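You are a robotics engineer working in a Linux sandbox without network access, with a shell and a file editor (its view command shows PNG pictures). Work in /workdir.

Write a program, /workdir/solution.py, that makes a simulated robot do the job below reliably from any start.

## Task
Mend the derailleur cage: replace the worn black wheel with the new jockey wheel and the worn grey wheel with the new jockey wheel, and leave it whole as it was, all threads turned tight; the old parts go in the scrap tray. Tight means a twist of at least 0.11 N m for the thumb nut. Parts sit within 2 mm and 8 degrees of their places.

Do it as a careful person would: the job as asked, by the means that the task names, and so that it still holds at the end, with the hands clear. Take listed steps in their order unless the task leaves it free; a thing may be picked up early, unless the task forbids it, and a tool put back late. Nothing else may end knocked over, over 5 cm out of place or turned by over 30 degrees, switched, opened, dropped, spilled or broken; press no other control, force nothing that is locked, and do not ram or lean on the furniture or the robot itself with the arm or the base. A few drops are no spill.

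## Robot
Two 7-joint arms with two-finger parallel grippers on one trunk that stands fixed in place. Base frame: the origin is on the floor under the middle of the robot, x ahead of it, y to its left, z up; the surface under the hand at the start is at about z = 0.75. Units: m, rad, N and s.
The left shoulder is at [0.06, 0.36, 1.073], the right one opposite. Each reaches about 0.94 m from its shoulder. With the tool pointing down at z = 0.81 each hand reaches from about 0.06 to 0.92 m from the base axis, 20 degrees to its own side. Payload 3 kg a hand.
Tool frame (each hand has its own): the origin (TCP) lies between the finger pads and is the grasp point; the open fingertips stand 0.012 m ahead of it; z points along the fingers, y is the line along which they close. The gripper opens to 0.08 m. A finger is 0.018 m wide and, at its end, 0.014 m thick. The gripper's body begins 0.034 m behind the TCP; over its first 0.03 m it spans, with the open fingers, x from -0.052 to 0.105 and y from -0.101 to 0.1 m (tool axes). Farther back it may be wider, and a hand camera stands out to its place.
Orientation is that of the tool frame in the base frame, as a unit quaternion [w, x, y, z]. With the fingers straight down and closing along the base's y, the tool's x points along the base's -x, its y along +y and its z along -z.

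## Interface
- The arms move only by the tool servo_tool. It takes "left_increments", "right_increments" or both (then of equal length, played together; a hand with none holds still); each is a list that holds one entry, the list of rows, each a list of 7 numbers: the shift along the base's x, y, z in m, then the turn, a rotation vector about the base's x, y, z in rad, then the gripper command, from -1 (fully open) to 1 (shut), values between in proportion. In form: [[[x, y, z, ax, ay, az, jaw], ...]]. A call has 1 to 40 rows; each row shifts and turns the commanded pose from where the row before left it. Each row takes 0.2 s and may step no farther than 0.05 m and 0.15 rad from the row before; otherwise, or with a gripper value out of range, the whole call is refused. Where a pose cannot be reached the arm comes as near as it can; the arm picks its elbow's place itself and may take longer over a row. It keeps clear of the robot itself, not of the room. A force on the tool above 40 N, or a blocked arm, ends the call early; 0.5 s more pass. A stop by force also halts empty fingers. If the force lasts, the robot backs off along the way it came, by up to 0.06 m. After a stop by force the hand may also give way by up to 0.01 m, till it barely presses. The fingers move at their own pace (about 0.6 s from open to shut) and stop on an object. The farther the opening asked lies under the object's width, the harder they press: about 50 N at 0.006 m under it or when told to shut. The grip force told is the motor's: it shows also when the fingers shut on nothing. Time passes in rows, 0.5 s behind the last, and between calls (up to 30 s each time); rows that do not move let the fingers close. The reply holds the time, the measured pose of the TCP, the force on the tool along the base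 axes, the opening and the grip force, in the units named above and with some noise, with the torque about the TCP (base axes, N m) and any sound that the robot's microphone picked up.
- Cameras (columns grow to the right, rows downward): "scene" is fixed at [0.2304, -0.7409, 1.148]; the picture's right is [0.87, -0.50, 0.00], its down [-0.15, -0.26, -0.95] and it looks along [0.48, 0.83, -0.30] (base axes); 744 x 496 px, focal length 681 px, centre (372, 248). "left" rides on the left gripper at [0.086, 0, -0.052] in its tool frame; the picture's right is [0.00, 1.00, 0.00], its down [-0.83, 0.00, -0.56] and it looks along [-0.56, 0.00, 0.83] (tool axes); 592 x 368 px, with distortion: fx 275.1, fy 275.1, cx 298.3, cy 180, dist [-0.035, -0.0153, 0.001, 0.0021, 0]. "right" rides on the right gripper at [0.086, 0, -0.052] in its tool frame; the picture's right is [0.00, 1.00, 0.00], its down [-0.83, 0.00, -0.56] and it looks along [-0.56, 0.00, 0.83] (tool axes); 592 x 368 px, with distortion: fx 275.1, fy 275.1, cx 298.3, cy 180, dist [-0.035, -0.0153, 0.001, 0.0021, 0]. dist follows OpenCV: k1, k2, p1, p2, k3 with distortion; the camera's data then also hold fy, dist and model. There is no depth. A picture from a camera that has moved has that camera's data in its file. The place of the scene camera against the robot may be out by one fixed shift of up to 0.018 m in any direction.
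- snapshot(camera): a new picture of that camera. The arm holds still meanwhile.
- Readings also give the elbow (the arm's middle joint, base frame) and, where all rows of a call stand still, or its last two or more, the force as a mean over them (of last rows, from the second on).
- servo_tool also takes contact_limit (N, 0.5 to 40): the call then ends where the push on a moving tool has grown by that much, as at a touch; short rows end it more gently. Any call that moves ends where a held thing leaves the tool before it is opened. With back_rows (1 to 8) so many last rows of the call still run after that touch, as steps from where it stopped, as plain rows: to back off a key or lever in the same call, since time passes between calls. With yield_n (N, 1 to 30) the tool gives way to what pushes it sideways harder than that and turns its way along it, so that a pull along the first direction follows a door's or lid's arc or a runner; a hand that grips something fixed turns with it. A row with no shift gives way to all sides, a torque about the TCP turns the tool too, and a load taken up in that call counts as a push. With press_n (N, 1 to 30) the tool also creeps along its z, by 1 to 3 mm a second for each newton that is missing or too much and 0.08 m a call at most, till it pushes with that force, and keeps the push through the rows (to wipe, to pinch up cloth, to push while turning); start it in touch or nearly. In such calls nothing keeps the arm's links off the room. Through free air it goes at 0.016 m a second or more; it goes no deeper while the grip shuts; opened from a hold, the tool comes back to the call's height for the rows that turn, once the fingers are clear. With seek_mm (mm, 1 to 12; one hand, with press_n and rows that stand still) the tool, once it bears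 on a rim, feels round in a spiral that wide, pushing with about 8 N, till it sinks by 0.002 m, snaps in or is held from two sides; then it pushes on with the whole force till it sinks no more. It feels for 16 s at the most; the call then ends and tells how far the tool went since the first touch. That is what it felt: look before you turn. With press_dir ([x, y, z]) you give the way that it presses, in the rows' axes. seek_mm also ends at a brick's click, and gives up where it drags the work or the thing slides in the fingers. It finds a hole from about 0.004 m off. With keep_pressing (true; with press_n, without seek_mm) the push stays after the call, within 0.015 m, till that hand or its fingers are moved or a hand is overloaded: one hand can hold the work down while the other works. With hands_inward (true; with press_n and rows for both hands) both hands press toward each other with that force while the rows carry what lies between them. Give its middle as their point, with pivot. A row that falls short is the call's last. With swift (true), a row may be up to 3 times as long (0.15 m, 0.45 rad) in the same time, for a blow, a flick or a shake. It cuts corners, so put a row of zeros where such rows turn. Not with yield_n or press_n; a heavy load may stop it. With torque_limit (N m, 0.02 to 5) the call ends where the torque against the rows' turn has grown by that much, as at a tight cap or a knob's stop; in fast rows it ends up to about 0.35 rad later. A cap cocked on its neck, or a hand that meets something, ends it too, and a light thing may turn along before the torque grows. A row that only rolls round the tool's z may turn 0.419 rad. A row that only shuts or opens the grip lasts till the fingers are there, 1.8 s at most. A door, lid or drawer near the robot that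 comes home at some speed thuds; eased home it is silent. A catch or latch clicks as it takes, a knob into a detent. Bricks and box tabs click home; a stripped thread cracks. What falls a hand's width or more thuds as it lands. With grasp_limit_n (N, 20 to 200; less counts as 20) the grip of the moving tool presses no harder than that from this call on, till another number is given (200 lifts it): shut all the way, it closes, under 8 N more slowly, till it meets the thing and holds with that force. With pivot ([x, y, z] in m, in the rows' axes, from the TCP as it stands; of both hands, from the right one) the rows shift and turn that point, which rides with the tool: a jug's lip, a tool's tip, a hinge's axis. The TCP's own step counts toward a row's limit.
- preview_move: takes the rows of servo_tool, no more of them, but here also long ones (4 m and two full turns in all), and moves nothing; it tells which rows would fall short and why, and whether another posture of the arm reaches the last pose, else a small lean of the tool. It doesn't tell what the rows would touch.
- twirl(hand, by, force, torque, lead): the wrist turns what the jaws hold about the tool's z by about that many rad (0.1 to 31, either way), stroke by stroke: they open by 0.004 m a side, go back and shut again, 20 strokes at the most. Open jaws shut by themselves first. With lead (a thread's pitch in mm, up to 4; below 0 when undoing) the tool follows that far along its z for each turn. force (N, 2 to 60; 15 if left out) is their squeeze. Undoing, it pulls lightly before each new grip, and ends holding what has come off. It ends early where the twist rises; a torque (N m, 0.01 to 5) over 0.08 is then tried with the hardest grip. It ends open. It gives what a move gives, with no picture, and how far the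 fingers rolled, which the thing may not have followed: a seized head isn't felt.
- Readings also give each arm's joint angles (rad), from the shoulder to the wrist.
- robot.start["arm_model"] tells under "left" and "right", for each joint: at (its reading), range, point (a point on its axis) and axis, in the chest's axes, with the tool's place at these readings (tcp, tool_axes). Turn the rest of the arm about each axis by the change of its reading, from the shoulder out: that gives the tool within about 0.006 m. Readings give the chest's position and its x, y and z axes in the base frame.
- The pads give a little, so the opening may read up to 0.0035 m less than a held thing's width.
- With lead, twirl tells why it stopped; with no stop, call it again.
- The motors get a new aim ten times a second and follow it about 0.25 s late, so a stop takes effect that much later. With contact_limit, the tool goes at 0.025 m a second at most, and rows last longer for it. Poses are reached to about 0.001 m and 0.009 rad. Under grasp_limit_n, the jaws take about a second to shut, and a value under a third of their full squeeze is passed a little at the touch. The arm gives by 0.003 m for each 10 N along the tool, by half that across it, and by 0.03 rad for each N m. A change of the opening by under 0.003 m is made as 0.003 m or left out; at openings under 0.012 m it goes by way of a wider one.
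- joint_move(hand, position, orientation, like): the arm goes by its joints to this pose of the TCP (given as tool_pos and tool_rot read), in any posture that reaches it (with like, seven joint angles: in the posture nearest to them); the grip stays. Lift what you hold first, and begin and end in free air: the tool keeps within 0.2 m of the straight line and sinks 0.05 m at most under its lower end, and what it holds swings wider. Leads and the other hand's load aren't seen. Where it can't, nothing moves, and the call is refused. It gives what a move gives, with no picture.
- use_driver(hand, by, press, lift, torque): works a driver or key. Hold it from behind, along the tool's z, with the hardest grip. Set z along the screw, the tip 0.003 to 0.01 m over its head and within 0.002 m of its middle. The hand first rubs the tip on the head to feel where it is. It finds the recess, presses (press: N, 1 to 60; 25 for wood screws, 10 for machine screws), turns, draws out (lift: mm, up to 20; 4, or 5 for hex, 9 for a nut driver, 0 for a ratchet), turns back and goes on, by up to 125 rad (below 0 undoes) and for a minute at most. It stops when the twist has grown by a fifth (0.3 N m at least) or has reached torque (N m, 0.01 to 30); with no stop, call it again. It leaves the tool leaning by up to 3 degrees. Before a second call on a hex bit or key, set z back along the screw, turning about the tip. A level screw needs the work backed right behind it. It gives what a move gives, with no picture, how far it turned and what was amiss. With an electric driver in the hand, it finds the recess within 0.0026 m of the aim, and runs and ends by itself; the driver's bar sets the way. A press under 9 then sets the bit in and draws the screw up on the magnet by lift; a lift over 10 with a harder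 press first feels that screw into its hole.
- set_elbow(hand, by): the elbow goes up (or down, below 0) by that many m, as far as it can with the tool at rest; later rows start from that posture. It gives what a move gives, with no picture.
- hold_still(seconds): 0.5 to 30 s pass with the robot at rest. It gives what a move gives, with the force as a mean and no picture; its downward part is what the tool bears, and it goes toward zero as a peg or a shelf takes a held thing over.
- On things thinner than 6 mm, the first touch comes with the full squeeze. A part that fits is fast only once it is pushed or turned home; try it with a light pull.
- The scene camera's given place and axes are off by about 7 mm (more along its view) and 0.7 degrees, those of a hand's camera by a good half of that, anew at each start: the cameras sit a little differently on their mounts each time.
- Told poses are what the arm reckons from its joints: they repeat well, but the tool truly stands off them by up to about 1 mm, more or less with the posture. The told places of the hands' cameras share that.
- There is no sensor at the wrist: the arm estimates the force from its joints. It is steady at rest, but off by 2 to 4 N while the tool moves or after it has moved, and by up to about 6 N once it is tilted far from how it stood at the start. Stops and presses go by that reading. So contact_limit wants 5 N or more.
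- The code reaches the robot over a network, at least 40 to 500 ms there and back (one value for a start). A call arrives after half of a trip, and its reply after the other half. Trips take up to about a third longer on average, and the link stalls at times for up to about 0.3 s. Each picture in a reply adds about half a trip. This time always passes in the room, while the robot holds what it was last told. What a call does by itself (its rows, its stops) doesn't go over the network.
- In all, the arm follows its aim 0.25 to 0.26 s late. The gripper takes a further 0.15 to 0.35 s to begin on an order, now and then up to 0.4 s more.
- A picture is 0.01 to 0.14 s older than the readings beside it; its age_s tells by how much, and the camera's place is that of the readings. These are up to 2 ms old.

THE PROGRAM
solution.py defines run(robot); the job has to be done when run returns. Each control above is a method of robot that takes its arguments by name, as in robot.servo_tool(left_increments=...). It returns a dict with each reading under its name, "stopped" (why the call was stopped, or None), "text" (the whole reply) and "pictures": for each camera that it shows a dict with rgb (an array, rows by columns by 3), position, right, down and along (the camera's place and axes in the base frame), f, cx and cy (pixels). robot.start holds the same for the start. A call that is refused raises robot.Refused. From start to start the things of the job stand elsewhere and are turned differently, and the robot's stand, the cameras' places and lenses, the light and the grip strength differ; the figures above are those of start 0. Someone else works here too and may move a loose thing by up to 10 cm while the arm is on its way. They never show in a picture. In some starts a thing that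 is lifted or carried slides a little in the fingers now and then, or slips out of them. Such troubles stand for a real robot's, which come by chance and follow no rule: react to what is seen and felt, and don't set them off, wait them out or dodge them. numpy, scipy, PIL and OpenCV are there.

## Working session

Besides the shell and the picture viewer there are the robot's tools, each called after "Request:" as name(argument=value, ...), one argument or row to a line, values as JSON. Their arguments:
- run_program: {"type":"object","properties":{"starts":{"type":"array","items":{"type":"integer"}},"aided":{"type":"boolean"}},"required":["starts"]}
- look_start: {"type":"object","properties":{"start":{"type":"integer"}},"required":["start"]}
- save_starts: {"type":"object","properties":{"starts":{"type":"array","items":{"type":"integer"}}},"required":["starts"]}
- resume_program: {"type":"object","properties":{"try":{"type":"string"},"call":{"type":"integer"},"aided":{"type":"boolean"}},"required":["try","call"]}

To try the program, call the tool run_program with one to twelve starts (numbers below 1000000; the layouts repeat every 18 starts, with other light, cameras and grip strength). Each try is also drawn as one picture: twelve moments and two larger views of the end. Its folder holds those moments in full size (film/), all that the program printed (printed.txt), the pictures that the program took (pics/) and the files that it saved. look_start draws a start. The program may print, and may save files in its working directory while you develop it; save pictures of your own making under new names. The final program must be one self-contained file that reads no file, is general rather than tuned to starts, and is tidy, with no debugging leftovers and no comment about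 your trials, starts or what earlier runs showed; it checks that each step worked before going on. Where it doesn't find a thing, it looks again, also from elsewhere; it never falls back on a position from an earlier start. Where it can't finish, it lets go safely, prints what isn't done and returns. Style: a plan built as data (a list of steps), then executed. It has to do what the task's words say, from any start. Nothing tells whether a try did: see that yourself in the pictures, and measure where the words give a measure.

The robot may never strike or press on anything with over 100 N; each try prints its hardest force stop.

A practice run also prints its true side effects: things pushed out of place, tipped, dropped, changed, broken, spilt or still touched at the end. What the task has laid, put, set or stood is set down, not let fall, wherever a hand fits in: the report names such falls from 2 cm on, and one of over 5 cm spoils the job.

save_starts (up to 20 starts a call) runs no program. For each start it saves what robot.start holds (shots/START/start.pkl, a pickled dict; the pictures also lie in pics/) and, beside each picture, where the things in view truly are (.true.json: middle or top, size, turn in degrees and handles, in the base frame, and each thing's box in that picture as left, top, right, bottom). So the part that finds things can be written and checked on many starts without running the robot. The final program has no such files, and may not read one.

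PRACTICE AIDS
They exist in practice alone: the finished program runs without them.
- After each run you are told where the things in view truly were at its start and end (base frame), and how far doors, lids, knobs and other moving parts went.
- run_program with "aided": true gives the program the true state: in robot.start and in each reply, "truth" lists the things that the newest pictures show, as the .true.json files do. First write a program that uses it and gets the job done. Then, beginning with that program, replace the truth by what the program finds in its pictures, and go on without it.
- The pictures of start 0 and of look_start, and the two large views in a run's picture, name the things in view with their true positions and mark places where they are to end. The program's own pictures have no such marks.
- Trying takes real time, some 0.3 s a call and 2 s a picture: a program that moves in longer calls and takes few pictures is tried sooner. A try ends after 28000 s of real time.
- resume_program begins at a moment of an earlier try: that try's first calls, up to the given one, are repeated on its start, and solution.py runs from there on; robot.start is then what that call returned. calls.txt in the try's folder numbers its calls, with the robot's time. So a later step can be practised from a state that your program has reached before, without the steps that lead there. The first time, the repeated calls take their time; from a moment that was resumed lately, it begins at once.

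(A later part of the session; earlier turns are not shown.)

```bash
cd /workdir && sed -n 420,860p solution.py
```

```text
    The spread tells how far it may be off: shift and turn in level axes that follow the tool's heading,
    then the same for the camera.
    """
    frame = level(*start[:3, 3], yaw_of(sights[0][0].tool))
    local, spread = inv(frame) @ start, np.r_[spread, np.zeros(12 - len(spread))]
    basis = np.diag(spread)[spread > 0]
    x = np.zeros(len(basis))

    def placed(x):
        change = x @ basis
        return frame @ pose(change[:3], change[3:6]) @ local, change[6:]

    def misses(x):
        where, change = placed(x)
        return np.concatenate([((view.project(carry(where, edges[:, :3]), change) - found) * across).sum(axis=1)
                               for (view, edges), (found, across, _) in zip(sights, matches)])

    for reach in reaches:
        matches = [view.match(edges, placed(x)[0], reach) for view, edges in sights]
        trust = np.concatenate([match[2] for match in matches])
        for _ in range(3):
            miss = misses(x)
            slopes = np.array([misses(x + step) - miss for step in 1e-3 * np.eye(len(x))]) / 1e-3
            weight = 150 * len(sights) / len(miss) * trust / (1 + (4 * miss / reach) ** 2)
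            x = x - np.linalg.solve(slopes * weight @ slopes.T + np.eye(len(x)), slopes @ (weight * miss) + x)
    extent = norm(np.vstack([edges[:, :2] for _, edges in sights]), axis=1)
    agree = (np.abs(misses(x)) < 1.0 + 6 * extent) & (trust > 0.3)
    normals = np.vstack([edges[:, 3:5] for _, edges in sights])[agree]
    weakest = min(map(np.mean, np.split(agree, np.cumsum([len(edges) for _, edges in sights])[:-1])))
    return Fit(*placed(x), float(agree.mean()), float(np.linalg.eigvalsh(normals.T @ normals)[0]), weakest)


# ---------------------------------------------------------------- keeping track of the things

FLAT = (0.005, 0.005, 0, 0, 0, 0.1)         # spreads for a fit
FREE = (0.005, 0.005, 0.004, 0.05, 0.05, 0.1)
ROUGH = (0.02, 0.02, 0.004, 0.01, 0.01, 0.2)
HELD = (0, 0.001, 0.002, 0.02, 0.05, 0.05)
SLID = (0.002, 0.001, 0.002, 0.02, 0.05, 0.05)
LENS = (0.004, 0.004, 0.004, 0.007, 0.007, 0.007)
ON_ITS_SIDE = [level(0, 0, NUT.radius, yaw) @ pose(turn=(0, np.pi / 2, 0)) @ inv(pose(NUT.middle))
               for yaw in np.arange(12) * np.pi / 6]
WIDE, CLOSE = (12, 6), (4, 3, 2, 2)         # how far a fit looks for edges, round by round, in pixels


class Scene:
    """The things of the job and where they are believed to lie."""

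    def __init__(self, things):
        self.things = {thing.name: thing for thing in things}

    def __getitem__(self, name):
        return self.things[name]

    def resting(self):
        return [thing for thing in self.things.values() if thing.known and not thing.held]

    def solids(self, but):
        return np.array([TOP] + [solid for thing in self.resting() if thing is not but
                                 for solid in thing.kind.solids_at(thing.pose)])

    def ground(self, thing, points, wider=0.0):
        """The height of the highest top under some points of a part, of those wider than given."""
        solids = self.solids(but=thing)
        under = (outside(solids, np.reshape(points, (-1, 1, 3))) < 0).any(axis=0)
        return solids[under & (2 * solids[:, 3:5].min(axis=1) > wider), 6].max()

    def taken(self, thing, where):
        """Tells whether something else fills the room of a part at a pose."""
        solids, points = self.solids(but=thing), carry(where, thing.kind.sole)[:, None]
        sunk = (outside(solids, points) < -0.002) & (solids[:, 6] > points[..., 2] + 0.005)
        twin = any(other.kind is thing.kind and norm((other.pose - where)[:3, 3]) < 0.015
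                   for other in self.resting() if other is not thing)
        return bool(thing.kind.width) and (twin or sunk.any(axis=1).mean() > 0.3)

    def sight(self, view, thing, where):
        """The edges that a view would show of a thing at a pose. The cage counts as one with its parts."""
        if thing.held:
            return view.in_sight(thing.kind.edges, where, np.array([TOP]))
        riders = {thing: np.eye(4)} | {part: part.offset for part in self.things.values() if part.host is thing}
        poses = {other: other.pose for other in self.resting()} | {part: where @ m for part, m in riders.items()}
        seen = []
        for part in riders if thing.kind is CAGE else [thing]:
            solids = [TOP] + [solid for other, m in poses.items() if other is not part or part.kind is CAGE
                              for solid in other.kind.solids_at(m)]
            edges, m = view.in_sight(part.kind.edges, poses[part], np.array(solids)), riders[part]
            seen.append(np.c_[carry(m, edges[:, :3]), edges[:, 3:6] @ m[:3, :3].T, edges[:, 6:]])
        return np.vstack(seen)

    def measure(self, thing, views, guess, spread, stages=(WIDE, CLOSE)):
        """Fits a thing from a guess, stage by stage; with a spread for it, the camera too."""
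        for reaches in stages:
            sights = [(view, edges) for view in views if len(edges := self.sight(view, thing, guess)) >= 12]
            if not sights:
                return Fit(guess, np.zeros(6), 0.0, 0.0, 0.0)
            found = fit(sights, guess, spread, reaches)
            guess = found.pose
            views[0].camera.error += found.camera
        return found

    def credit(self, thing, views, found):
        """How well a fit is borne out, or 0. Away from where the thing was expected, more proof is asked."""
        kind, where = thing.kind, found.pose
        if thing.known and norm((where - thing.pose)[:3, 3]) < 0.0025:
            return found.agreement * (found.agreement >= 0.8 * kind.sure and found.firmness >= 8)
        if found.agreement < kind.sure or found.weakest < 0.45 or found.firmness < 12 * len(views):
            return 0.0
        coloured = any(view.share(kind.colour, carry(where, kind.skin)) >= 0.3 for view in views)
        return found.agreement * (coloured and not self.taken(thing, where))

    def likeliest(self, thing, views, guesses):
        fits = [self.measure(thing, views, guess, FREE if thing.kind.width else FLAT, stages)
                for guess in guesses for stages in ((CLOSE,), (WIDE, CLOSE))]
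        credits = [self.credit(thing, views, found) for found in fits]
        return fits[np.argmax(credits)].pose if any(credits) else None

    def strays(self, thing, views, reach):
        """Guesses at a thing that has left its place: a part may lie on anything that is flat enough."""
        kind, believed = thing.kind, thing.pose
        middle, heights = level(*believed[:2, 3], 0, yaw_of(believed)), {round(believed[2, 3], 3)}
        if kind.width:
            heights |= {round(top, 3) for *_, half_v, _, top in self.solids(but=thing) if half_v > 0.01}
        guesses = [m for view in views for z in heights for by_colour in {True, kind.colour != "drab"}
                   for m in view.sweep(kind, at_height(middle, z), reach, 3, by_colour)
                   if not self.taken(thing, m) and z < self.ground(thing, carry(m, kind.sole)) + 0.012]
        return guesses + [m @ roll for m in guesses for roll in ON_ITS_SIDE if kind is NUT]

    def locate(self, thing, views, reach):
        """Brings a thing's pose up to date, if the views show it at its place or within reach of it."""
        believed = thing.pose
        found = self.likeliest(thing, views, [believed] + views[-1].sweep(thing.kind, believed, 0.008, 2))
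        if found is None and reach:
            found = self.likeliest(thing, views, self.strays(thing, views, reach))
        if found is None:
            return False
        if thing.kind.width and tilt_of(found) < ASKEW:
            found = level(*found[:3, 3], yaw_of(found))
            for z in (believed[2, 3], self.ground(thing, carry(found, thing.kind.sole))):
                if abs(found[2, 3] - z) < 0.0026:
                    found = self.measure(thing, views, at_height(found, z), FLAT, (CLOSE,)).pose
                    break
        thing.place(found, thing.host)
        return True

    def find(self, thing, views, reach):
        """Locates what a thing lies on, and then the thing itself."""
        backed = thing.host is None or self.locate(thing.host, views, reach)
        return self.locate(thing, views, reach * backed)

    def discover(self, thing, views):
        """Seeks a thing all over the table, view by view; tells whether it was found."""
        best, shown = thing.kind.plain, None
        for view in views:
            for guess in view.sweep(thing.kind, level(0.62, 0.1, TABLE), 0.55, 3):
                found = self.measure(thing, [view], guess, ROUGH)
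                worth = self.credit(thing, [view], found) * found.firmness
                if worth > best:
                    best, shown = worth, found.pose
        if shown is not None:
            thing.place(level(*shown[:2, 3], TABLE, yaw_of(shown)), None)
            if thing.kind.mark:
                self.orient(thing, views)
        return shown is not None

    def orient(self, thing, views):
        """Tells one end of a thing from the other."""
        colour, points = thing.kind.mark
        ends = [thing.pose, thing.pose @ level(0, 0, 0, np.pi)]
        thing.place(max(ends, key=lambda m: sum(view.share(colour, carry(m, points)) for view in views)), None)

    def check_hold(self, thing, view):
        """Notes how a held part lies in the fingers; tells whether it has kept its place there."""
        believed, kind = thing.pose, thing.kind
        planes = [raised(turned_about(thing.middle, tip * view.tool[:3, 1], believed), rise)
                  for tip in np.linspace(-0.45, 0.45, 7) for rise in (0, -0.003, -0.006)]
        guesses = planes + [guess for plane in planes for guess in view.sweep(kind, plane, 0.014, 1)]
        moved = max((self.measure(thing, [view], guess, SLID, (CLOSE,)) for guess in guesses),
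                    key=lambda found: found.agreement - 0.3 * tilt_of(inv(believed) @ found.pose))
        kept = max((self.measure(thing, [view], believed @ level(0, 0, rise, yaw), HELD, (CLOSE,))
                    for rise in (-0.001, 0.001) for yaw in (-0.06, 0, 0.06)), key=lambda found: found.agreement)
        steady = (kept.agreement > max(0.3, moved.agreement - 0.15) and abs((kept.pose - believed)[2, 3]) < 0.0022
                  and tilt_of(inv(believed) @ kept.pose) < 0.08)
        if steady:
            thing.place(pose((*(kept.pose - believed)[:2, 3], 0)) @ believed, thing.host)
        elif moved.agreement > 0.35:
            thing.place(moved.pose, thing.host)
        return steady


# ---------------------------------------------------------------- moving a hand

DOWN = np.diag([-1.0, 1.0, -1.0, 1.0])      # the tool pointing down, closing along y
TIP = 0.012                                 # the fingertips ahead of the TCP
TWIST = (-3.1, 1.7)                         # how far the wrist rolls, from the camera on the shoulder's side
STRETCH = 0.70                              # the wrist's reach from the shoulder
TRAVEL, HIGH = TABLE + 0.12, TABLE + 0.35   # TCP heights that clear the work, and all else on the table
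BODY = grid(np.linspace(-0.052, 0.105, 9), np.linspace(-0.1, 0.1, 11), (-0.034,))


class Link:
    """The robot with its newest readings."""

    def __init__(self, robot):
        self.robot, self.reading = robot, robot.start

    def call(self, control, **arguments):
        """Runs a control and tells why it stopped early, if it did."""
        try:
            self.reading = getattr(self.robot, control)(**arguments)
        except self.robot.Refused as refusal:
            raise Hitch(f"the robot refused a move: {refusal}")
        return self.reading["stopped"]


class Hand:
    def __init__(self, link, side):
        start = link.reading
        self.link, self.side, self.sign = link, side, 1 if side == "left" else -1
        self.shoulder = start["chest position"] + np.dot(start["arm_model"][side]["point"][0], start["chest axes"])
        self.camera = Camera(start["pictures"][side])
        self.plain_posture = self.read("joint angles")
        self.opening, self.load = 0.08, None

    def read(self, what):
        return self.link.reading[f"{self.side}_{what}"]

    @property
    def pose(self):
        return pose(self.read("tool_pos"), Rotation.from_quat(np.roll(self.read("tool_rot"), -1)).as_rotvec())

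    def view(self, picture=None, of_load=False):
        picture = picture or self.link.robot.snapshot(camera=self.side)["pictures"][self.side]
        return View(picture, self.camera, self.pose, self.read("gripper_width"), None if of_load else self.load)

    # what the arm can reach

    def bearing(self, tool):
        return float(np.arctan2(*(tool[:3, 3] - self.shoulder)[1::-1]))

    def twist(self, tool):
        middle = np.mean(TWIST)
        return wrap(self.sign * (yaw_of(tool) - self.bearing(tool)) - middle) + middle

    def heading(self, tool):
        return self.bearing(tool) + self.sign * self.twist(tool)

    def stretch(self, tool):
        flange, along = tool[:3, 3] - 0.207 * tool[:3, 2] - self.shoulder, tool[:3, 2]
        outward = flange - along * (flange @ along)
        return float(norm(flange - 0.088 * outward / norm(outward)))

    def upright(self, x, y, z, twist=0.0):
        """The pose with the fingers down at a point, or as near to it as the arm reaches with ease."""
        way = np.array([x, y]) - self.shoulder[:2]
        tool = level(*(self.shoulder[:2] + way * min(1.0, (STRETCH + 0.05) / norm(way))), z)
        return tool @ level(0, 0, 0, self.bearing(tool) + self.sign * twist) @ DOWN

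    def home(self):
        return self.upright(0.35, self.sign * 0.45, HIGH)

    def wound_up(self):
        """Tells whether the shoulder has twisted so far that its joints may run into their ends."""
        first, _, third, *_ = self.read("joint angles")
        return max(abs(first), abs(third)) > 1.25

    # moves

    def unwind(self):
        """Brings the arm back to its plain posture, with the tool in free air."""
        self.link.call("set_elbow", hand=self.side, by=0.3)
        if self.wound_up():
            self.link.call("joint_move", hand=self.side, position=list(self.read("tool_pos")),
                           orientation=list(self.read("tool_rot")), like=list(self.plain_posture))

    def play(self, rows, **options):
        """Plays rows of a shift, a turn and an opening; tells why they stopped early, if they did."""
        rows = [[float(value) for value in (*row[:6], 1 - row[6] / 0.04)] for row in rows]
        for first in range(0, len(rows), 40):
            before = self.pose
            stopped = self.link.call("servo_tool", **{f"{self.side}_increments": [rows[first:first + 40]]}, **options)
            if self.load and self.read("gripper_width") < 0.004:
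                lost, self.load = self.load, None
                lost.place(level(*(before + self.pose)[:2, 3] / 2, TABLE), None)
                raise Hitch(f"the {lost.name} has left the fingers")
            if stopped:
                return stopped

    def path(self, poses, step=0.035):
        """Rows from where the tool stands through these poses, with the wrist inside its range."""
        rows, start = [], self.pose
        for end in poses:
            shift, spin = end[:3, 3] - start[:3, 3], self.heading(end) - self.heading(start)
            tip = turn_of(inv(level(0, 0, 0, spin) @ start) @ end)
            count = int(max(norm(shift) / step, (abs(spin) + norm(tip)) / 0.135)) + 1
            turned = [level(0, 0, 0, spin * t) @ start @ pose(turn=tip * t) for t in np.linspace(0, 1, count + 1)]
            rows += [(*shift / count, *turn_of(b @ inv(a)), self.opening) for a, b in zip(turned, turned[1:])]
            start = end
        return rows

    def glide(self, *poses):
        stopped = self.play(self.path(poses) + [self.rest()])
        if stopped or norm((self.pose - poses[-1])[:3, 3]) > 0.015:
            raise Hitch(f"the {self.side} hand did not arrive: {stopped or 'it fell short'}")

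    def settle(self, target, within=0.0004):
        """Takes out what the last move left over."""
        for _ in range(3):
            if apart(self.pose, target) < within and abs((self.pose - target)[2, 3]) < 2 * within:
                break
            self.glide(target)

    def feel(self, height, step=0.002):
        """Goes straight up or down to a height, but stops at a touch; tells whether it got there."""
        while True:
            way = height - self.pose[2, 3]
            count = int(abs(way) / step) + 1
            stopped = self.play([self.rest(way / count)] * count, contact_limit=7)
            left = abs(height - self.pose[2, 3])
            if not stopped or left < 0.002:
                return True
            if abs(way) - left < 0.002:
                return False

    def seek(self):
        """Feels round for a hole or stud under the load; tells whether it sank."""
        height = self.pose[2, 3]
        found = self.play([self.rest()] * 3, press_n=6, seek_mm=4, press_dir=[0, 0, -1])
        return bool(found) or self.pose[2, 3] < height - 0.002

    def rest(self, rise=0.0):
        return 0, 0, rise, 0, 0, 0, self.opening

    def roll(self, angle):
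        """Rows that roll the upright tool anticlockwise, as seen from above."""
        count = int(abs(angle) / 0.4) + 1
        return [(*np.zeros(3), *-self.pose[:3, 2] * angle / count, self.opening)] * count

    def open(self, opening):
        self.opening = opening
        self.play([self.rest()])

    def shut(self, thing, force=200):
        self.opening = 0.0
        self.play([self.rest()], grasp_limit_n=force)
        if abs(self.read("gripper_width") - thing.kind.width + 0.0005) > 0.003:
            raise Hitch(f"the fingers did not close on the {thing.name}")

    def take_up(self, thing):
        """Notes a thing as held: the fingers centre it between them."""
        thing.place(thing.pose, self)
        thing.offset[1, 3] -= carry(thing.offset, thing.kind.middle)[1]
        self.load = thing

    def lowest(self):
        """The height of the fingertips' lowest point."""
        return self.hull(self.pose, self.opening)[:, 2].min()

    def hull(self, tool, opening):
        """Points on the fingers and on the gripper's body."""
        sides = opening / 2 + np.array([0, 0.007, 0.014])
        return carry(tool, np.vstack([grid((-0.009, 0, 0.009), np.r_[sides, -sides], (TIP,)), BODY]))


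# ---------------------------------------------------------------- the job

ALL_ROUND = np.pi / 2 + np.arange(2 * TEETH) * np.pi / TEETH    # tool yaws that pinch a wheel at a tooth's tip
ENDWAYS = (0.0, np.pi)
LEANS = (0.0, 0.15, -0.15, 0.3, -0.3, 0.45, -0.45, 0.6, -0.6)
GAP = 0.012                 # the open fingers stand this much wider than a part
STROKE = TWIST[1] - TWIST[0]
LEAD = PITCH * STROKE / (2 * np.pi)
LOOKOUTS = [[(0.42, 0.35), (0.42, 0.1), (0.42, -0.15)], [(0.58, 0.0), (0.6, 0.25), (0.55, 0.55), (0.3, 0.55)]]


class Place(NamedTuple):
    host: str
    spots: list             # (u, v) on the host
    height: float
    turns: tuple = ALL_ROUND    # the tool's yaws against the host
    slack: float = 0.002    # how far from a spot a part may sit


SHELF = Place("board", [(-0.06, -0.095), (0.06, -0.095), (0, -0.097), (0, 0.02)], 0.009, slack=0.03)
BARS = Place("board", [(0, -0.052)], 0.021, ENDWAYS, 0.03)
SCRAP = Place("tray", grid((-0.017, 0.017), (-0.02, 0.02), (0,))[:, :2], 0.0075, (-np.pi / 2, np.pi / 2), 0.035)


def on_stud(u, height, turns=ALL_ROUND):
    return Place("cage", [(u, 0)], height, turns)


def aside(part):
    return BARS if part.kind is PLATE else SHELF


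def things_at_the_start():
    cage, board = Thing("cage", CAGE), Thing("board", BOARD)
    return [cage, board, Thing("tray", TRAY),
            Thing("worn black wheel", WORN_WHEEL, cage, level(-STUD, 0, WHEEL_SEAT)),
            Thing("worn grey wheel", WORN_WHEEL, cage, level(STUD, 0, WHEEL_SEAT)),
            Thing("plate", PLATE, cage, level(0, 0, PLATE_SEAT)),
            Thing("first nut", NUT, cage, level(-STUD, 0, NUT_SEAT)),
            Thing("second nut", NUT, cage, level(STUD, 0, NUT_SEAT)),
            Thing("first new wheel", NEW_WHEEL, board, level(0.046, 0.084, 0.0165)),
            Thing("second new wheel", NEW_WHEEL, board, level(-0.046, 0.084, 0.0165))]


def hovering(tool):
    """The pose over a tool pose from where the camera sees past the fingers, and these clear the studs."""
    return at_height(tool, max(tool[2, 3] + 0.058, TABLE + STUD_TOP + TIP + 0.006))


def cheapest(options):
    return min(options, key=lambda option: option[0])


class Job:
    def __init__(self, robot):
        self.link = Link(robot)
        self.hands = [Hand(self.link, side) for side in ("left", "right")]
        self.scene = Scene(things_at_the_start())
        self.first_views = [hand.view(robot.start["pictures"][hand.side]) for hand in self.hands]
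        self.hand = None
        self.failed_grips = []

    # choosing a hand and a grip

    def cost(self, hand, tool, thing, where):
        """How awkward a tool pose is with a part at a pose: far, twisted, or near to other things."""
        twist, stretch = hand.twist(tool), hand.stretch(tool)
        if not TWIST[0] <= twist <= TWIST[1] or stretch > STRETCH:
            return np.inf
        points = np.vstack([hand.hull(tool, thing.kind.width + GAP), carry(raised(where, 0.004), thing.kind.sole)])
        solids = self.scene.solids(but=thing)
        gaps = np.maximum(outside(solids, points[:, None]), points[:, 2:] - solids[:, 6]).min(axis=0)
        crowding = (np.clip(2 - gaps / 0.002, 0, None) ** 2).sum()
        strain = max(0, (stretch - 0.66) / 0.03) ** 2 + 0.1 * twist ** 2
        return crowding + strain + 0.2 * abs(twist - hand.twist(hand.pose))

    def best_put(self, hand, tool, thing, place):
```

```bash
cd /workdir && sed -n 860,1244p solution.py
```

```text
    def best_put(self, hand, tool, thing, place):
        """The cost and the tool pose of the best way to set down a part as that tool pose holds it.

        A nut that was taken up on its side is set on its edge, from where it tips onto its face.
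        """
        host, grip, options = self.scene[place.host].pose, inv(thing.pose) @ tool, []
        edge = -np.sign(grip[2, 0]) * min(0.7, tilt_of(grip) - 0.3) if tilt_of(grip) > 0.7 else 0.0
        for spot in place.spots:
            for turn in place.turns:
                seat = level(*spot, place.height, turn - yaw_of(grip))
                where = host @ seat @ pose(turn=edge * grip[:3, 1])
                swapped = thing.kind is PLATE and place.host == "cage" and seat[0, 0] < 0
                options.append((self.cost(hand, where @ grip, thing, where) + 3 * swapped, where @ grip))
        return cheapest(options)

    def grips(self, thing, lean):
        """Tool poses that pinch a part with a lean of the tool; off its middle too, if it has fallen."""
        kind, where, middle = thing.kind, thing.pose, thing.middle
        room = middle[2] - self.scene.ground(thing, [middle], wider=0.06) - 0.0005
        depth = np.clip((room - 0.009 * abs(np.sin(lean))) / np.cos(lean), 0.0008, kind.depth)
        shifts = (0, -0.007, 0.007) if (thing.askew or thing.host is None) and kind is not NUT else (0,)
        return [level(*middle, yaw_of(where) + turn) @ pose(turn=(0, lean, 0)) @ pose((shift, 0, TIP - depth)) @ DOWN
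                for turn in (ENDWAYS if kind is PLATE else ALL_ROUND) for shift in shifts]

    def flaw(self, tool, thing):
        """How poor a grip is: leaning, not square to the part, off its middle, or like one that has failed."""
        failures = sum(np.allclose(tool, failed, atol=0.2) for failed in self.failed_grips)
        return (6 * tilt_of(tool) + 40 * abs(tool[:3, 1] @ thing.pose[:3, 2])
                + 200 * abs(carry(inv(tool), thing.middle)[0]) + 4 * failures)

    def best_grip(self, thing, place, leans):
        """The hand and the tool pose that suit a part best, both where it lies and where it is to go."""
        where, options = thing.pose, [(np.inf, None, None)]
        for lean in leans:
            tools = self.grips(thing, lean)
            flaws = [self.flaw(tool, thing) for tool in tools]
            for hand in self.hands:
                costs = np.add([self.cost(hand, tool, thing, where) for tool in tools], flaws)
                costs += 2 * (hand is not self.hand)
                options += [(costs[i] + self.best_put(hand, tools[i], thing, place)[0], hand, tools[i])
                            for i in np.argsort(costs)[:2] if costs[i] < np.inf]
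        return cheapest(options)

    # getting there

    def travel(self, target):
        """Goes over the top to a pose. Round the tray, where tall things stand close, the hand does not turn."""
        here, tray = self.hand.pose, self.scene["tray"]
        if apart(here, target) < 0.008 and norm(turn_of(inv(here) @ target)) < 0.35:
            return self.hand.glide(target)
        way = [at_height(m, max(TRAVEL, here[2, 3], target[2, 3])) for m in (here, target)]
        near = [m for m in way if tray.known and apart(m, tray.pose) < 0.1]
        if len(near) == 1:
            shift = (way[0] + way[1] - 2 * near[0])[:3, 3]
            way.insert(1, pose(shift * 0.15 / max(0.15, norm(shift))) @ near[0])
        self.hand.glide(*way, target)

    def view_from(self, tool):
        self.travel(tool)
        return self.hand.view()

    def use(self, hand):
        """Makes a hand the one that works; the other goes out of its way."""
        if self.hand not in (None, hand):
            self.travel(self.hand.home())
        self.hand = hand
        if hand.wound_up() and not hand.load:
            self.travel(hand.upright(hand.shoulder[0] + 0.55, hand.shoulder[1], HIGH + 0.05))
            hand.unwind()

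    def calibrate(self):
        """Learns how the camera sits on the hand, from views of the cage all round."""
        hand, cage = self.hand, self.scene["cage"]
        hand.opening, hand.camera.error = 0.08, np.zeros(6)
        if not self.scene.find(cage, [self.view_from(hand.upright(*cage.pose[:2, 3], TRAVEL + 0.08))], 0.15):
            self.search(cage)
        views = [self.view_from(hand.upright(*cage.pose[:2, 3], TRAVEL + 0.02 + 0.04 * (i % 2), twist))
                 for i, twist in enumerate(np.linspace(TWIST[1], TWIST[0], 6))]
        for _ in range(3):
            found = self.scene.measure(cage, views, cage.pose, FLAT + LENS)
            cage.place(found.pose, None)
            self.scene.orient(cage, views)
        if found.agreement < CAGE.sure:
            raise Hitch(f"the views of the {hand.side} camera do not agree")
        hand.camera.calibrated = True

    def search(self, thing):
        """Looks for a thing from higher up and from several sides."""
        hand = self.hand
        for reach, twists in ((0.18, (-0.4, 0.4)), (0.18, (-2.6, -1.8)), (0.3, (0.8, 1.5)), (0.4, (-1.0, -0.3))):
            above = [hand.upright(*thing.pose[:2, 3], TABLE + 0.26, twist) for twist in twists]
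            views = [self.view_from(hand.upright(*carry(m, (0.3 * reach, 0, 0)), twist))
                     for m, twist in zip(above, twists)]
            if self.scene.find(thing, views, reach):
                return
        raise Hitch(f"the {thing.name} is not to be seen")

    def look(self, tool, thing):
        """Finds a thing and what it lies on in two views from over a tool pose, or else searches for it."""
        hand, hover = self.hand, hovering(tool)
        higher = at_height(hover, max(TRAVEL, hover[2, 3] + 0.03))
        beside = min((higher @ pose((0, y, 0)) for y in (-0.045, 0.045)), key=hand.stretch)
        if apart(hover, hand.pose) < 0.01:
            views = [self.view_from(m) for m in (hover, beside)][::-1]
        else:
            views = [self.view_from(m) for m in (beside, hover)]
        if not self.scene.find(thing, views, 0.15):
            self.search(thing)
        if hand.load:
            self.check_hold(strict=thing.kind is CAGE)

    def check_hold(self, strict):
        """Looks at the load. A part that is to go on a stud must not have slid."""
        load = self.hand.load
        if not self.scene.check_hold(load, self.hand.view(of_load=True)) and strict:
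            raise Hitch(f"the {load.name} has slid in the fingers")

    def approach(self, thing, choose):
        """Takes a hand over the tool pose that choose() gives, and looks until the thing is where it was expected."""
        seen = False
        for _ in range(6):
            cost, hand, tool = choose()
            if cost == np.inf:
                raise Hitch(f"the {thing.name} is out of reach")
            if seen and hand is self.hand:
                self.travel(hovering(tool))
                hand.settle(hovering(tool), 0.001)
                return tool
            self.use(hand)
            if not hand.camera.calibrated:
                self.calibrate()
                continue
            if not hand.load:
                hand.opening = thing.kind.width + GAP
            expected = thing.pose
            self.look(tool, thing)
            seen = norm((thing.pose - expected)[:3, 3]) < 0.015
        raise Hitch(f"the {thing.name} does not keep still")

    # handling a part

    def on_a_stud(self, part):
        u, v, z = (inv(self.scene["cage"].pose) @ part.pose)[:3, 3]
        off = np.hypot(abs(u) - (0 if part.kind is PLATE else STUD), v)
        return off < 0.005 and WHEEL_SEAT - 0.005 < z < STUD_TOP - 0.001

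    def pick(self, thing, place):
        if thing.kind is NUT and self.on_a_stud(thing):
            return self.undo(thing.name)
        tool = self.approach(thing, lambda: self.best_grip(thing, aside(thing) if thing.askew else place, LEANS))
        hand = self.hand
        self.failed_grips.append(tool)
        hand.feel(tool[2, 3], 0.005)
        if hand.lowest() > carry(thing.pose, (0, 0, thing.kind.face))[2] - 0.0005:
            raise Hitch(f"the fingers do not get down to the {thing.name}")
        hand.shut(thing)
        self.lift(thing)
        self.failed_grips.clear()
        if thing.askew:
            raise Hitch(f"the {thing.name} lay askew and needs a fresh grip")

    def lift(self, thing):
        hand, host, offset = self.hand, thing.host, thing.offset
        hand.take_up(thing)
        if not hand.feel(hand.pose[2, 3] + 0.025, 0.004):
            hand.load, thing.host, thing.offset = None, host, offset
            raise Hitch(f"the {thing.name} does not come off")

    def put(self, thing, place):
        hand, host = self.hand, self.scene[place.host]

        def choose():
            cost, best = self.best_put(hand, hand.pose, thing, place)
            return cost, hand, best

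        tool = self.approach(host, choose)
        threaded = host.kind is CAGE
        ready = raised(tool, STUD_TOP + 0.003 - place.height if threaded else 0.008)
        if hand.feel(ready[2, 3], 0.005) and threaded:
            hand.settle(ready)
        leeway = min(0.006, 0.6 * (STUD_TOP - place.height)) if threaded else 0.012
        for _ in range(4):
            hand.feel(tool[2, 3] - 0.007)
            high = hand.pose[2, 3] - tool[2, 3]
            if high < -0.005:
                raise Hitch(f"there is nothing under the {thing.name}")
            if high < leeway:
                if threaded:
                    self.check_hold(strict=True)
                elif hand.lowest() < thing.pose[2, 3] + 0.001:
                    hand.play([hand.rest(0.002), hand.rest()])
                thing.place(tool @ thing.offset, host)
                return self.release()
            if not (threaded and hand.seek()):
                break
            leeway = 0.007
        raise Hitch(f"the {thing.name} does not go down to its place")

    def release(self):
        """Opens the fingers and draws them off upward."""
        hand = self.hand
        hand.load = None
        hand.open(hand.opening or min(0.08, hand.read("gripper_width") + GAP))
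        hand.play([hand.rest(0.015)] * 2)

    def lies_at(self, thing, place):
        """The spot of a place where a part is believed to lie, as a pose against its host; or None."""
        offset = inv(self.scene[place.host].pose) @ thing.pose
        for spot in place.spots:
            if norm(offset[:3, 3] - (*spot, place.height)) < place.slack and tilt_of(offset) < 50 * place.slack:
                return level(*spot, place.height, yaw_of(offset))

    def confirm(self, thing, place):
        """Looks whether a part lies at a place."""
        tool = self.hand.pose
        tool[:3, 3] = thing.middle + (0, 0, TIP - thing.kind.depth)
        self.look(tool, thing)
        seat = self.lies_at(thing, place)
        if seat is None:
            raise Hitch(f"the {thing.name} is not at its place")
        host = self.scene[place.host]
        thing.place(host.pose @ seat if host.kind is CAGE else thing.pose, host)

    def straddle(self, nut, place, sense):
        """Sets the open fingers round a nut, wound up for a stroke: anticlockwise 1, clockwise -1."""
        def choose():
            cost, hand, tool = self.best_grip(nut, place, (0.0,))
            if hand:
                wound = TWIST[0] if sense * hand.sign > 0 else TWIST[1]
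                tool = tool @ level(0, 0, 0, hand.sign * (hand.twist(tool) - wound))
            return cost, hand, tool

        tool = self.approach(nut, choose)
        if not self.on_a_stud(nut):
            raise Hitch(f"the {nut.name} is not on its stud")
        if not self.hand.feel(tool[2, 3], 0.005):
            raise Hitch(f"the fingers do not get down to the {nut.name}")
        self.hand.settle(tool)

    def stroke(self, nut, sense, force, last=False):
        """Turns a nut as far as the wrist goes; unless it is the last stroke, the fingers open and go back."""
        hand = self.hand
        hand.shut(nut, force)
        rows = [hand.rest(min(0, sense * LEAD))] + hand.roll(sense * STROKE) + [hand.rest()]
        if not last:
            hand.opening = NUT.width + GAP
            rows += [hand.rest()] + hand.roll(-sense * STROKE) + [hand.rest(max(0, sense * LEAD))]
        stopped = hand.play(rows)
        if stopped:
            raise Hitch(f"turning the {nut.name} was stopped: {stopped}")
        nut.offset = raised(nut.offset, sense * LEAD)

    # the steps

    def survey(self):
        """Finds the cage, the board and the tray from above."""
        for hand in reversed(self.hands):
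            self.use(hand)
        wanted = [self.scene[name] for name in ("cage", "board", "tray")]
        views, self.first_views = self.first_views, []
        for lookouts in LOOKOUTS:
            views += [self.view_from(level(x, y, HIGH) @ DOWN) for x, y in lookouts]
            wanted = [thing for thing in wanted if not self.scene.discover(thing, views)]
            if not wanted:
                return
        raise Hitch(f"the {wanted[0].name} is not to be seen")

    def undo(self, name):
        """Screws a nut off its stud, and keeps it in the fingers."""
        nut = self.scene[name]
        if not self.on_a_stud(nut):
            return
        nut.place(nut.pose, self.scene["cage"])
        self.straddle(nut, SHELF, 1)
        for left in reversed(range(max(2, int((NUT_FREE - nut.offset[2, 3]) / LEAD) + 1))):
            self.stroke(nut, 1, 200, last=not left)
            nut.offset[2, 3] = min(nut.offset[2, 3], NUT_FREE)
        self.lift(nut)

    def bring(self, name, place):
        """Takes a part from wherever it is to a place."""
        thing = self.scene[name]
        if thing.host is None:
            self.search(thing)
        if not thing.held and (thing.host is None or self.lies_at(thing, place) is None):
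            self.pick(thing, place)
        if thing.held:
            self.put(thing, place)
        self.confirm(thing, place)

    def tighten(self, name, place):
        """Runs a nut down its stud with a light grip, turns it till the twist rises, and nips it up."""
        nut = self.scene[name]
        if not self.on_a_stud(nut):
            self.bring(name, place._replace(height=NUT_FREE))
        self.straddle(nut, place, -1)
        hand = self.hand
        for _ in range(int((nut.offset[2, 3] - NUT_SEAT) / LEAD)):
            self.stroke(nut, -1, 20)
        nut.offset[2, 3] = NUT_SEAT
        seated = hand.upright(*hand.pose[:2, 3], nut.middle[2] + TIP - NUT.depth)
        for torque in (0.16, 0.16, 0.14, 0.12):
            stopped = self.link.call("twirl", hand=hand.side, by=6, lead=PITCH * 1000, torque=torque, force=20)
            hand.glide(seated)
            if "torque asked for" in (stopped or ""):
                break
        else:
            raise Hitch(f"the {nut.name} does not come tight")
        hand.shut(nut)
        hand.play(hand.roll(-0.05) * 6 + [hand.rest()])
        self.release()
        self.confirm(nut, place)

    def withdraw(self):
        """Takes the hand well clear of the work."""
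        self.travel(self.hand.home())

    # when a step has gone wrong

    def recover(self):
        """Frees the hand. Its load is set aside to be taken up afresh, or left on a stud where it sticks."""
        hand, load = self.hand, self.hand.load
        if load:
            if hand.feel(hand.pose[2, 3] + 0.03, 0.004) or not self.on_a_stud(load):
                return self.put(load, aside(load))
            load.place(load.pose, self.scene["cage"])
        self.release()

    def give_up(self):
        hand = self.hand
        for resort in (self.recover, lambda: hand.load and hand.feel(TABLE, 0.004), self.release, self.withdraw):
            try:
                resort()
            except Hitch as hitch:
                print(hitch)


class Step(NamedTuple):
    words: str
    action: object
    arguments: tuple = ()


PLAN = [
    Step("find the cage, the board and the tray", Job.survey),
    Step("undo the first nut", Job.undo, ("first nut",)),
    Step("lay the first nut aside", Job.bring, ("first nut", SHELF)),
    Step("undo the second nut", Job.undo, ("second nut",)),
    Step("lay the second nut aside", Job.bring, ("second nut", SHELF)),
    Step("lay the plate aside", Job.bring, ("plate", BARS)),
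    Step("scrap the worn black wheel", Job.bring, ("worn black wheel", SCRAP)),
    Step("fit a new wheel in its place", Job.bring, ("first new wheel", on_stud(-STUD, WHEEL_SEAT))),
    Step("scrap the worn grey wheel", Job.bring, ("worn grey wheel", SCRAP)),
    Step("fit a new wheel in its place", Job.bring, ("second new wheel", on_stud(STUD, WHEEL_SEAT))),
    Step("put the plate back", Job.bring, ("plate", on_stud(0, PLATE_SEAT, ENDWAYS))),
    Step("set the first nut on its stud", Job.bring, ("first nut", on_stud(-STUD, NUT_FREE))),
    Step("tighten the first nut", Job.tighten, ("first nut", on_stud(-STUD, NUT_SEAT))),
    Step("set the second nut on its stud", Job.bring, ("second nut", on_stud(STUD, NUT_FREE))),
    Step("tighten the second nut", Job.tighten, ("second nut", on_stud(STUD, NUT_SEAT))),
    Step("take the hands clear", Job.withdraw),
]
TRIES = 10


def execute(job, step):
    """Carries out a step, with fresh tries after a hitch; tells whether it was done."""
    for tried in range(TRIES):
        try:
            if tried:
                job.recover()
            step.action(job, *step.arguments)
            return True
        except Hitch as hitch:
            print(f"Trying to {step.words}: {hitch}.")
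    return False


def run(robot):
    job = Job(robot)
    for number, step in enumerate(PLAN):
        if not execute(job, step):
            job.give_up()
            print("Not done: " + "; ".join(step.words for step in PLAN[number:]) + ".")
            return
    print("The cage is mended and the worn wheels are in the scrap tray.")
```

View /workdir/runs/015_start134/film.png

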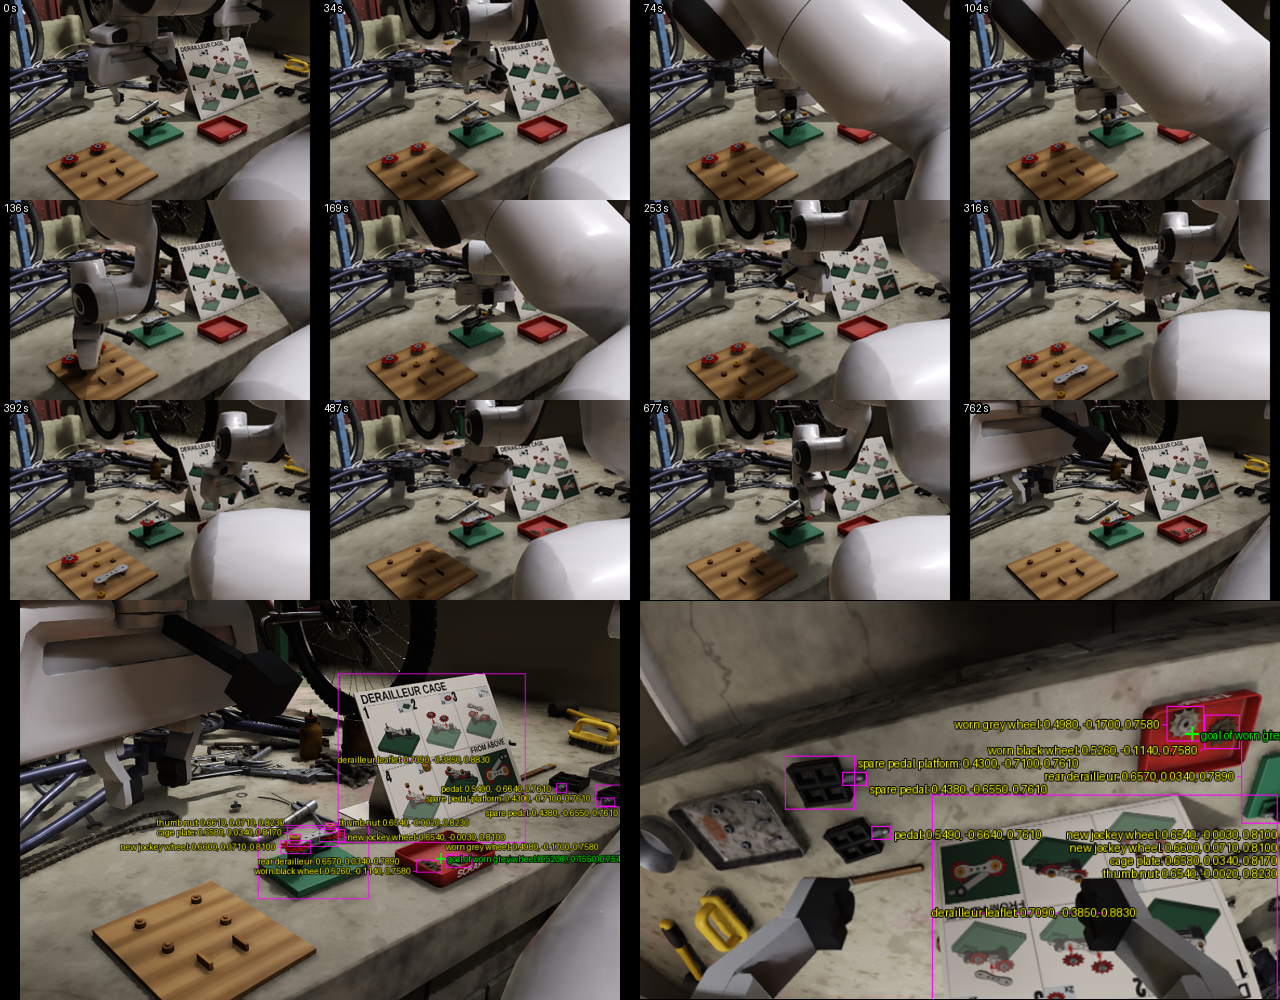

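```bash
cd /workdir && cat t24.py && ls runs/015_start134 && ls runs/015_start134/pics | grep png | tr '\n' ' ' && sed -n 1,5p runs/015_start134/calls.txt && grep -il -E "thud|crack" runs/01[45]_*/calls.txt runs/01[45]_*/printed.txt; for d in runs/014_* runs/015_*; do echo "$d: $(grep -v 'is mended' $d/printed.txt | tr '\n' '|')"; done
```

```text
import sys,cv2,numpy as np,glob,json
run=sys.argv[1]; ims=[]
for n in sys.argv[2:]:
    f=glob.glob(f'runs/{run}/pics/{int(n):03d}_*.png')[0]; im=cv2.imread(f); cv2.putText(im,n,(5,20),0,.7,(0,0,255),2); ims.append(im)
    j=json.load(open(f[:-3]+'json')); print(n,np.round(j['position'],4))
while len(ims)%3: ims.append(ims[0]*0)
cv2.imwrite('tmp/v.png',np.vstack([np.hstack(ims[i:i+3]) for i in range(0,len(ims),3)]))
calls.txt
film
film.png
pics
printed.txt
solution.py
000_left.png 000_right.png 000_scene.png 004_left.png 006_left.png 009_left.png 012_left.png 014_left.png 017_left.png 019_left.png 022_left.png 024_left.png 027_left.png 029_left.png 032_left.png 068_left.png 070_left.png 071_left.png 080_left.png 083_left.png 086_left.png 088_left.png 120_left.png 122_left.png 123_left.png 132_left.png 134_left.png 137_left.png 139_left.png 145_left.png 148_left.png 149_left.png 158_left.png 161_left.png 163_left.png 165_left.png 172_left.png 174_left.png 175_left.png 184_left.png 187_left.png 189_left.png 191_left.png 198_left.png 200_left.png 201_left.png 211_left.png 215_left.png 217_left.png 219_left.png 221_left.png 228_left.png 230_left.png 231_left.png 240_left.png 243_left.png 245_left.png 247_left.png 253_left.png 256_left.png 257_left.png 267_left.png 271_left.png 273_left.png 276_left.png 278_left.png 284_left.png 286_left.png 287_left.png 293_left.png 297_left.png 299_left.png 301_left.png 303_left.png 310_left.png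 312_left.png 313_left.png 318_left.png 322_left.png 324_left.png 326_left.png 328_left.png 358_left.png 360_left.png 362_left.png 364_left.png 370_left.png 372_left.png 373_left.png 382_left.png 386_left.png 388_left.png 390_left.png 392_left.png 422_left.png 424_left.png 1 3.2 s servo_tool
2 5.4 s servo_tool
3 5.5 s snapshot
4 8.2 s servo_tool
5 8.3 s snapshot
runs/014_start100: Trying to fit a new wheel in its place: the first new wheel has slid in the fingers.|Trying to set the second nut on its stud: the fingers did not close on the second nut.|
runs/014_start101: 
runs/014_start102: 
runs/014_start103: Trying to set the second nut on its stud: the fingers did not close on the second nut.|
runs/014_start104: 
runs/014_start105: Trying to put the plate back: the plate has slid in the fingers.|
runs/014_start106: 
runs/014_start107: 
runs/014_start108: 
runs/014_start109: Trying to fit a new wheel in its place: the second new wheel has slid in the fingers.|Trying to fit a new wheel in its place: the second new wheel has slid in the fingers.|
runs/014_start110: 
runs/014_start111: Trying to fit a new wheel in its place: the second new wheel has slid in the fingers.|
runs/015_start112: 
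runs/015_start113: 
runs/015_start114: 
runs/015_start115: Trying to set the first nut on its stud: the first nut has slid in the fingers.|
runs/015_start116: 
runs/015_start117: 
runs/015_start130: 
runs/015_start131: Trying to fit a new wheel in its place: the first new wheel has slid in the fingers.|
runs/015_start132: 
runs/015_start133: 
runs/015_start134: 
runs/015_start135: Trying to put the plate back: the plate has slid in the fingers.|
```

```bash
cd /workdir && python3 t24.py 015_start134 174 175 184 187 228 240 243 422 424
```

```text
174 [ 0.4572 -0.1315  0.8979]
175 [ 0.4573 -0.1314  0.8979]
184 [ 0.4557 -0.1322  0.897 ]
187 [ 0.4587 -0.0873  0.9271]
228 [ 0.4169 -0.1175  0.928 ]
240 [ 0.4135 -0.1647  0.8983]
243 [ 0.4172 -0.1193  0.929 ]
422 [0.5974 0.0615 0.9435]
424 [0.5634 0.0316 0.9726]
```

View /workdir/tmp/v.png

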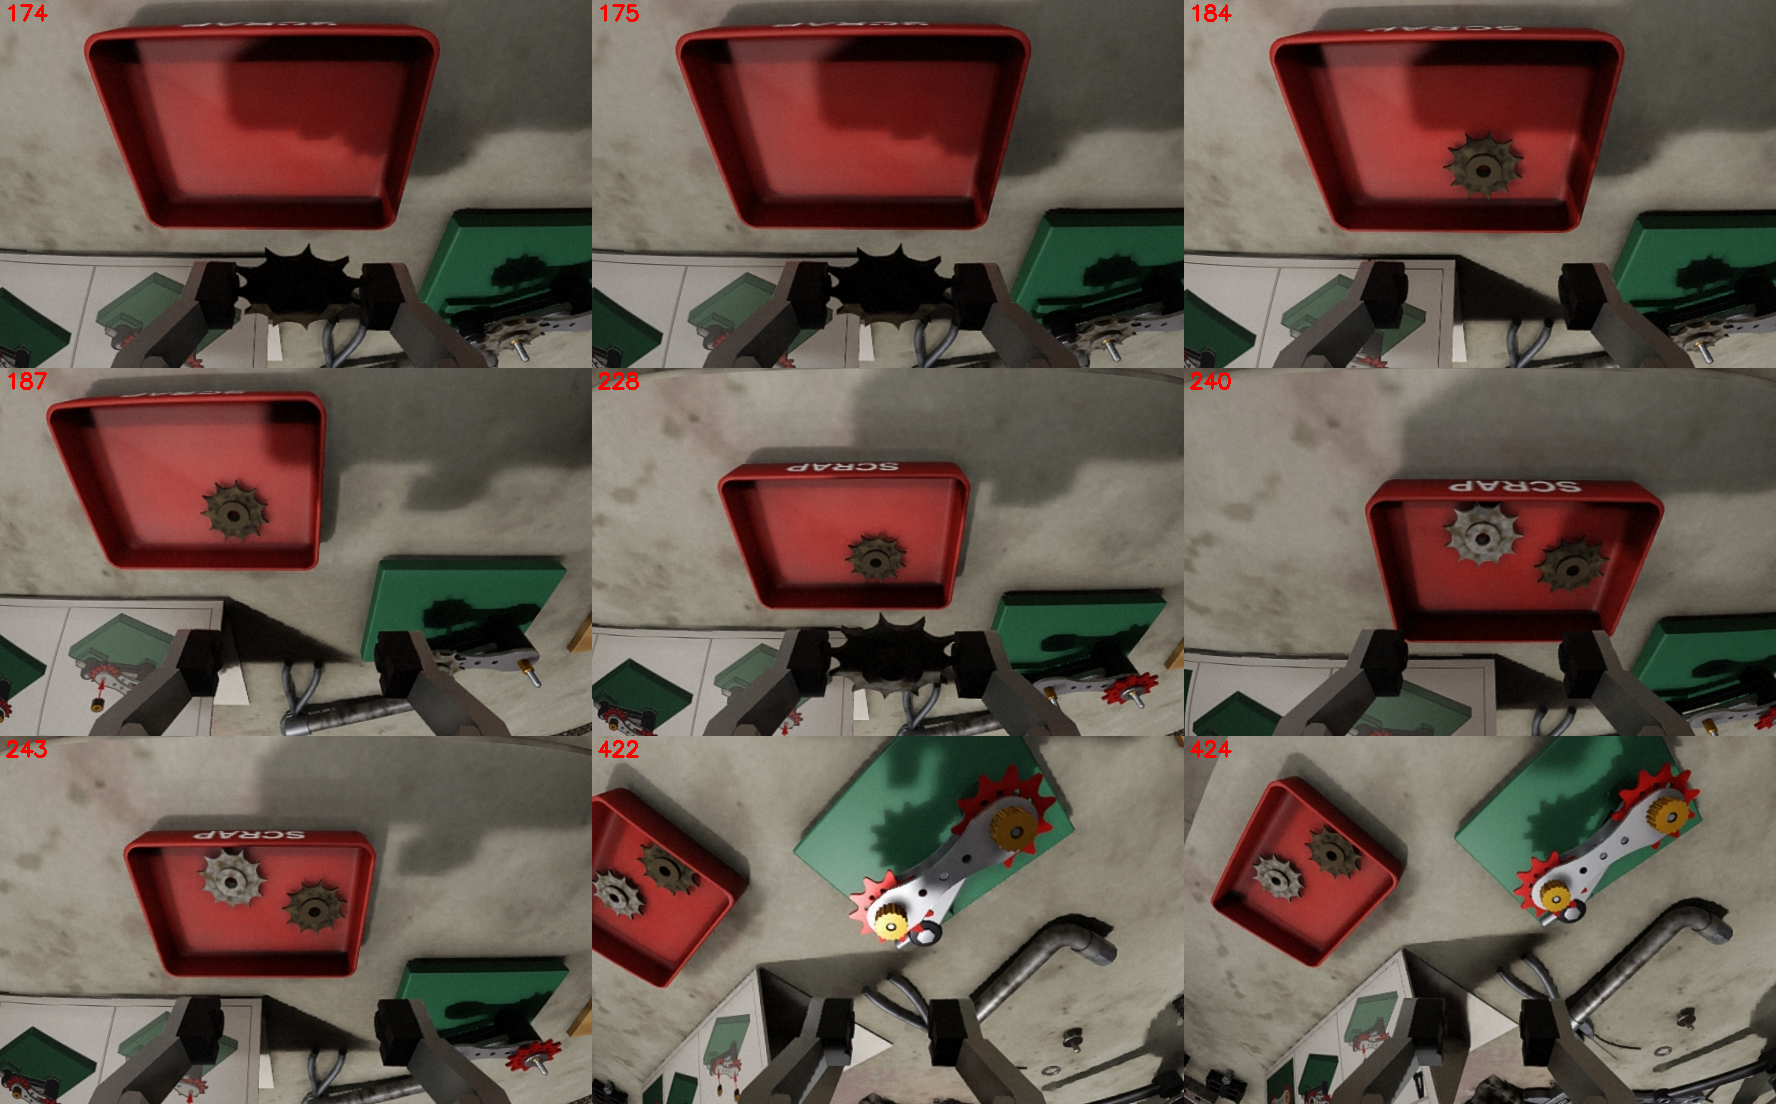

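```bash
cd /workdir && python3 t24.py 015_start134 228 230 231 && cp tmp/v.png tmp/va.png && python3 t24.py 014_start107 182 239 241 && python3 -c "
import cv2,numpy as np
cv2.imwrite('tmp/v2.png',np.vstack([cv2.imread('tmp/va.png'),cv2.imread('tmp/v.png')]))" && cmp solution.py runs/015_start134/solution.py && cmp solution.py runs/014_start100/solution.py && echo unchanged && grep -n -E "open\(|pickle|truth|imwrite|np\.save|np\.load" solution.py
```

```text
228 [ 0.4169 -0.1175  0.928 ]
230 [ 0.4129 -0.1631  0.8973]
231 [ 0.4129 -0.1634  0.8974]
182 [ 0.4133 -0.1811  0.9274]
239 [ 0.4446 -0.3076  0.9271]
241 [ 0.4464 -0.2629  0.8972]
unchanged
758:    def open(self, opening):
1062:        hand.open(hand.opening or min(0.08, hand.read("gripper_width") + GAP))
```

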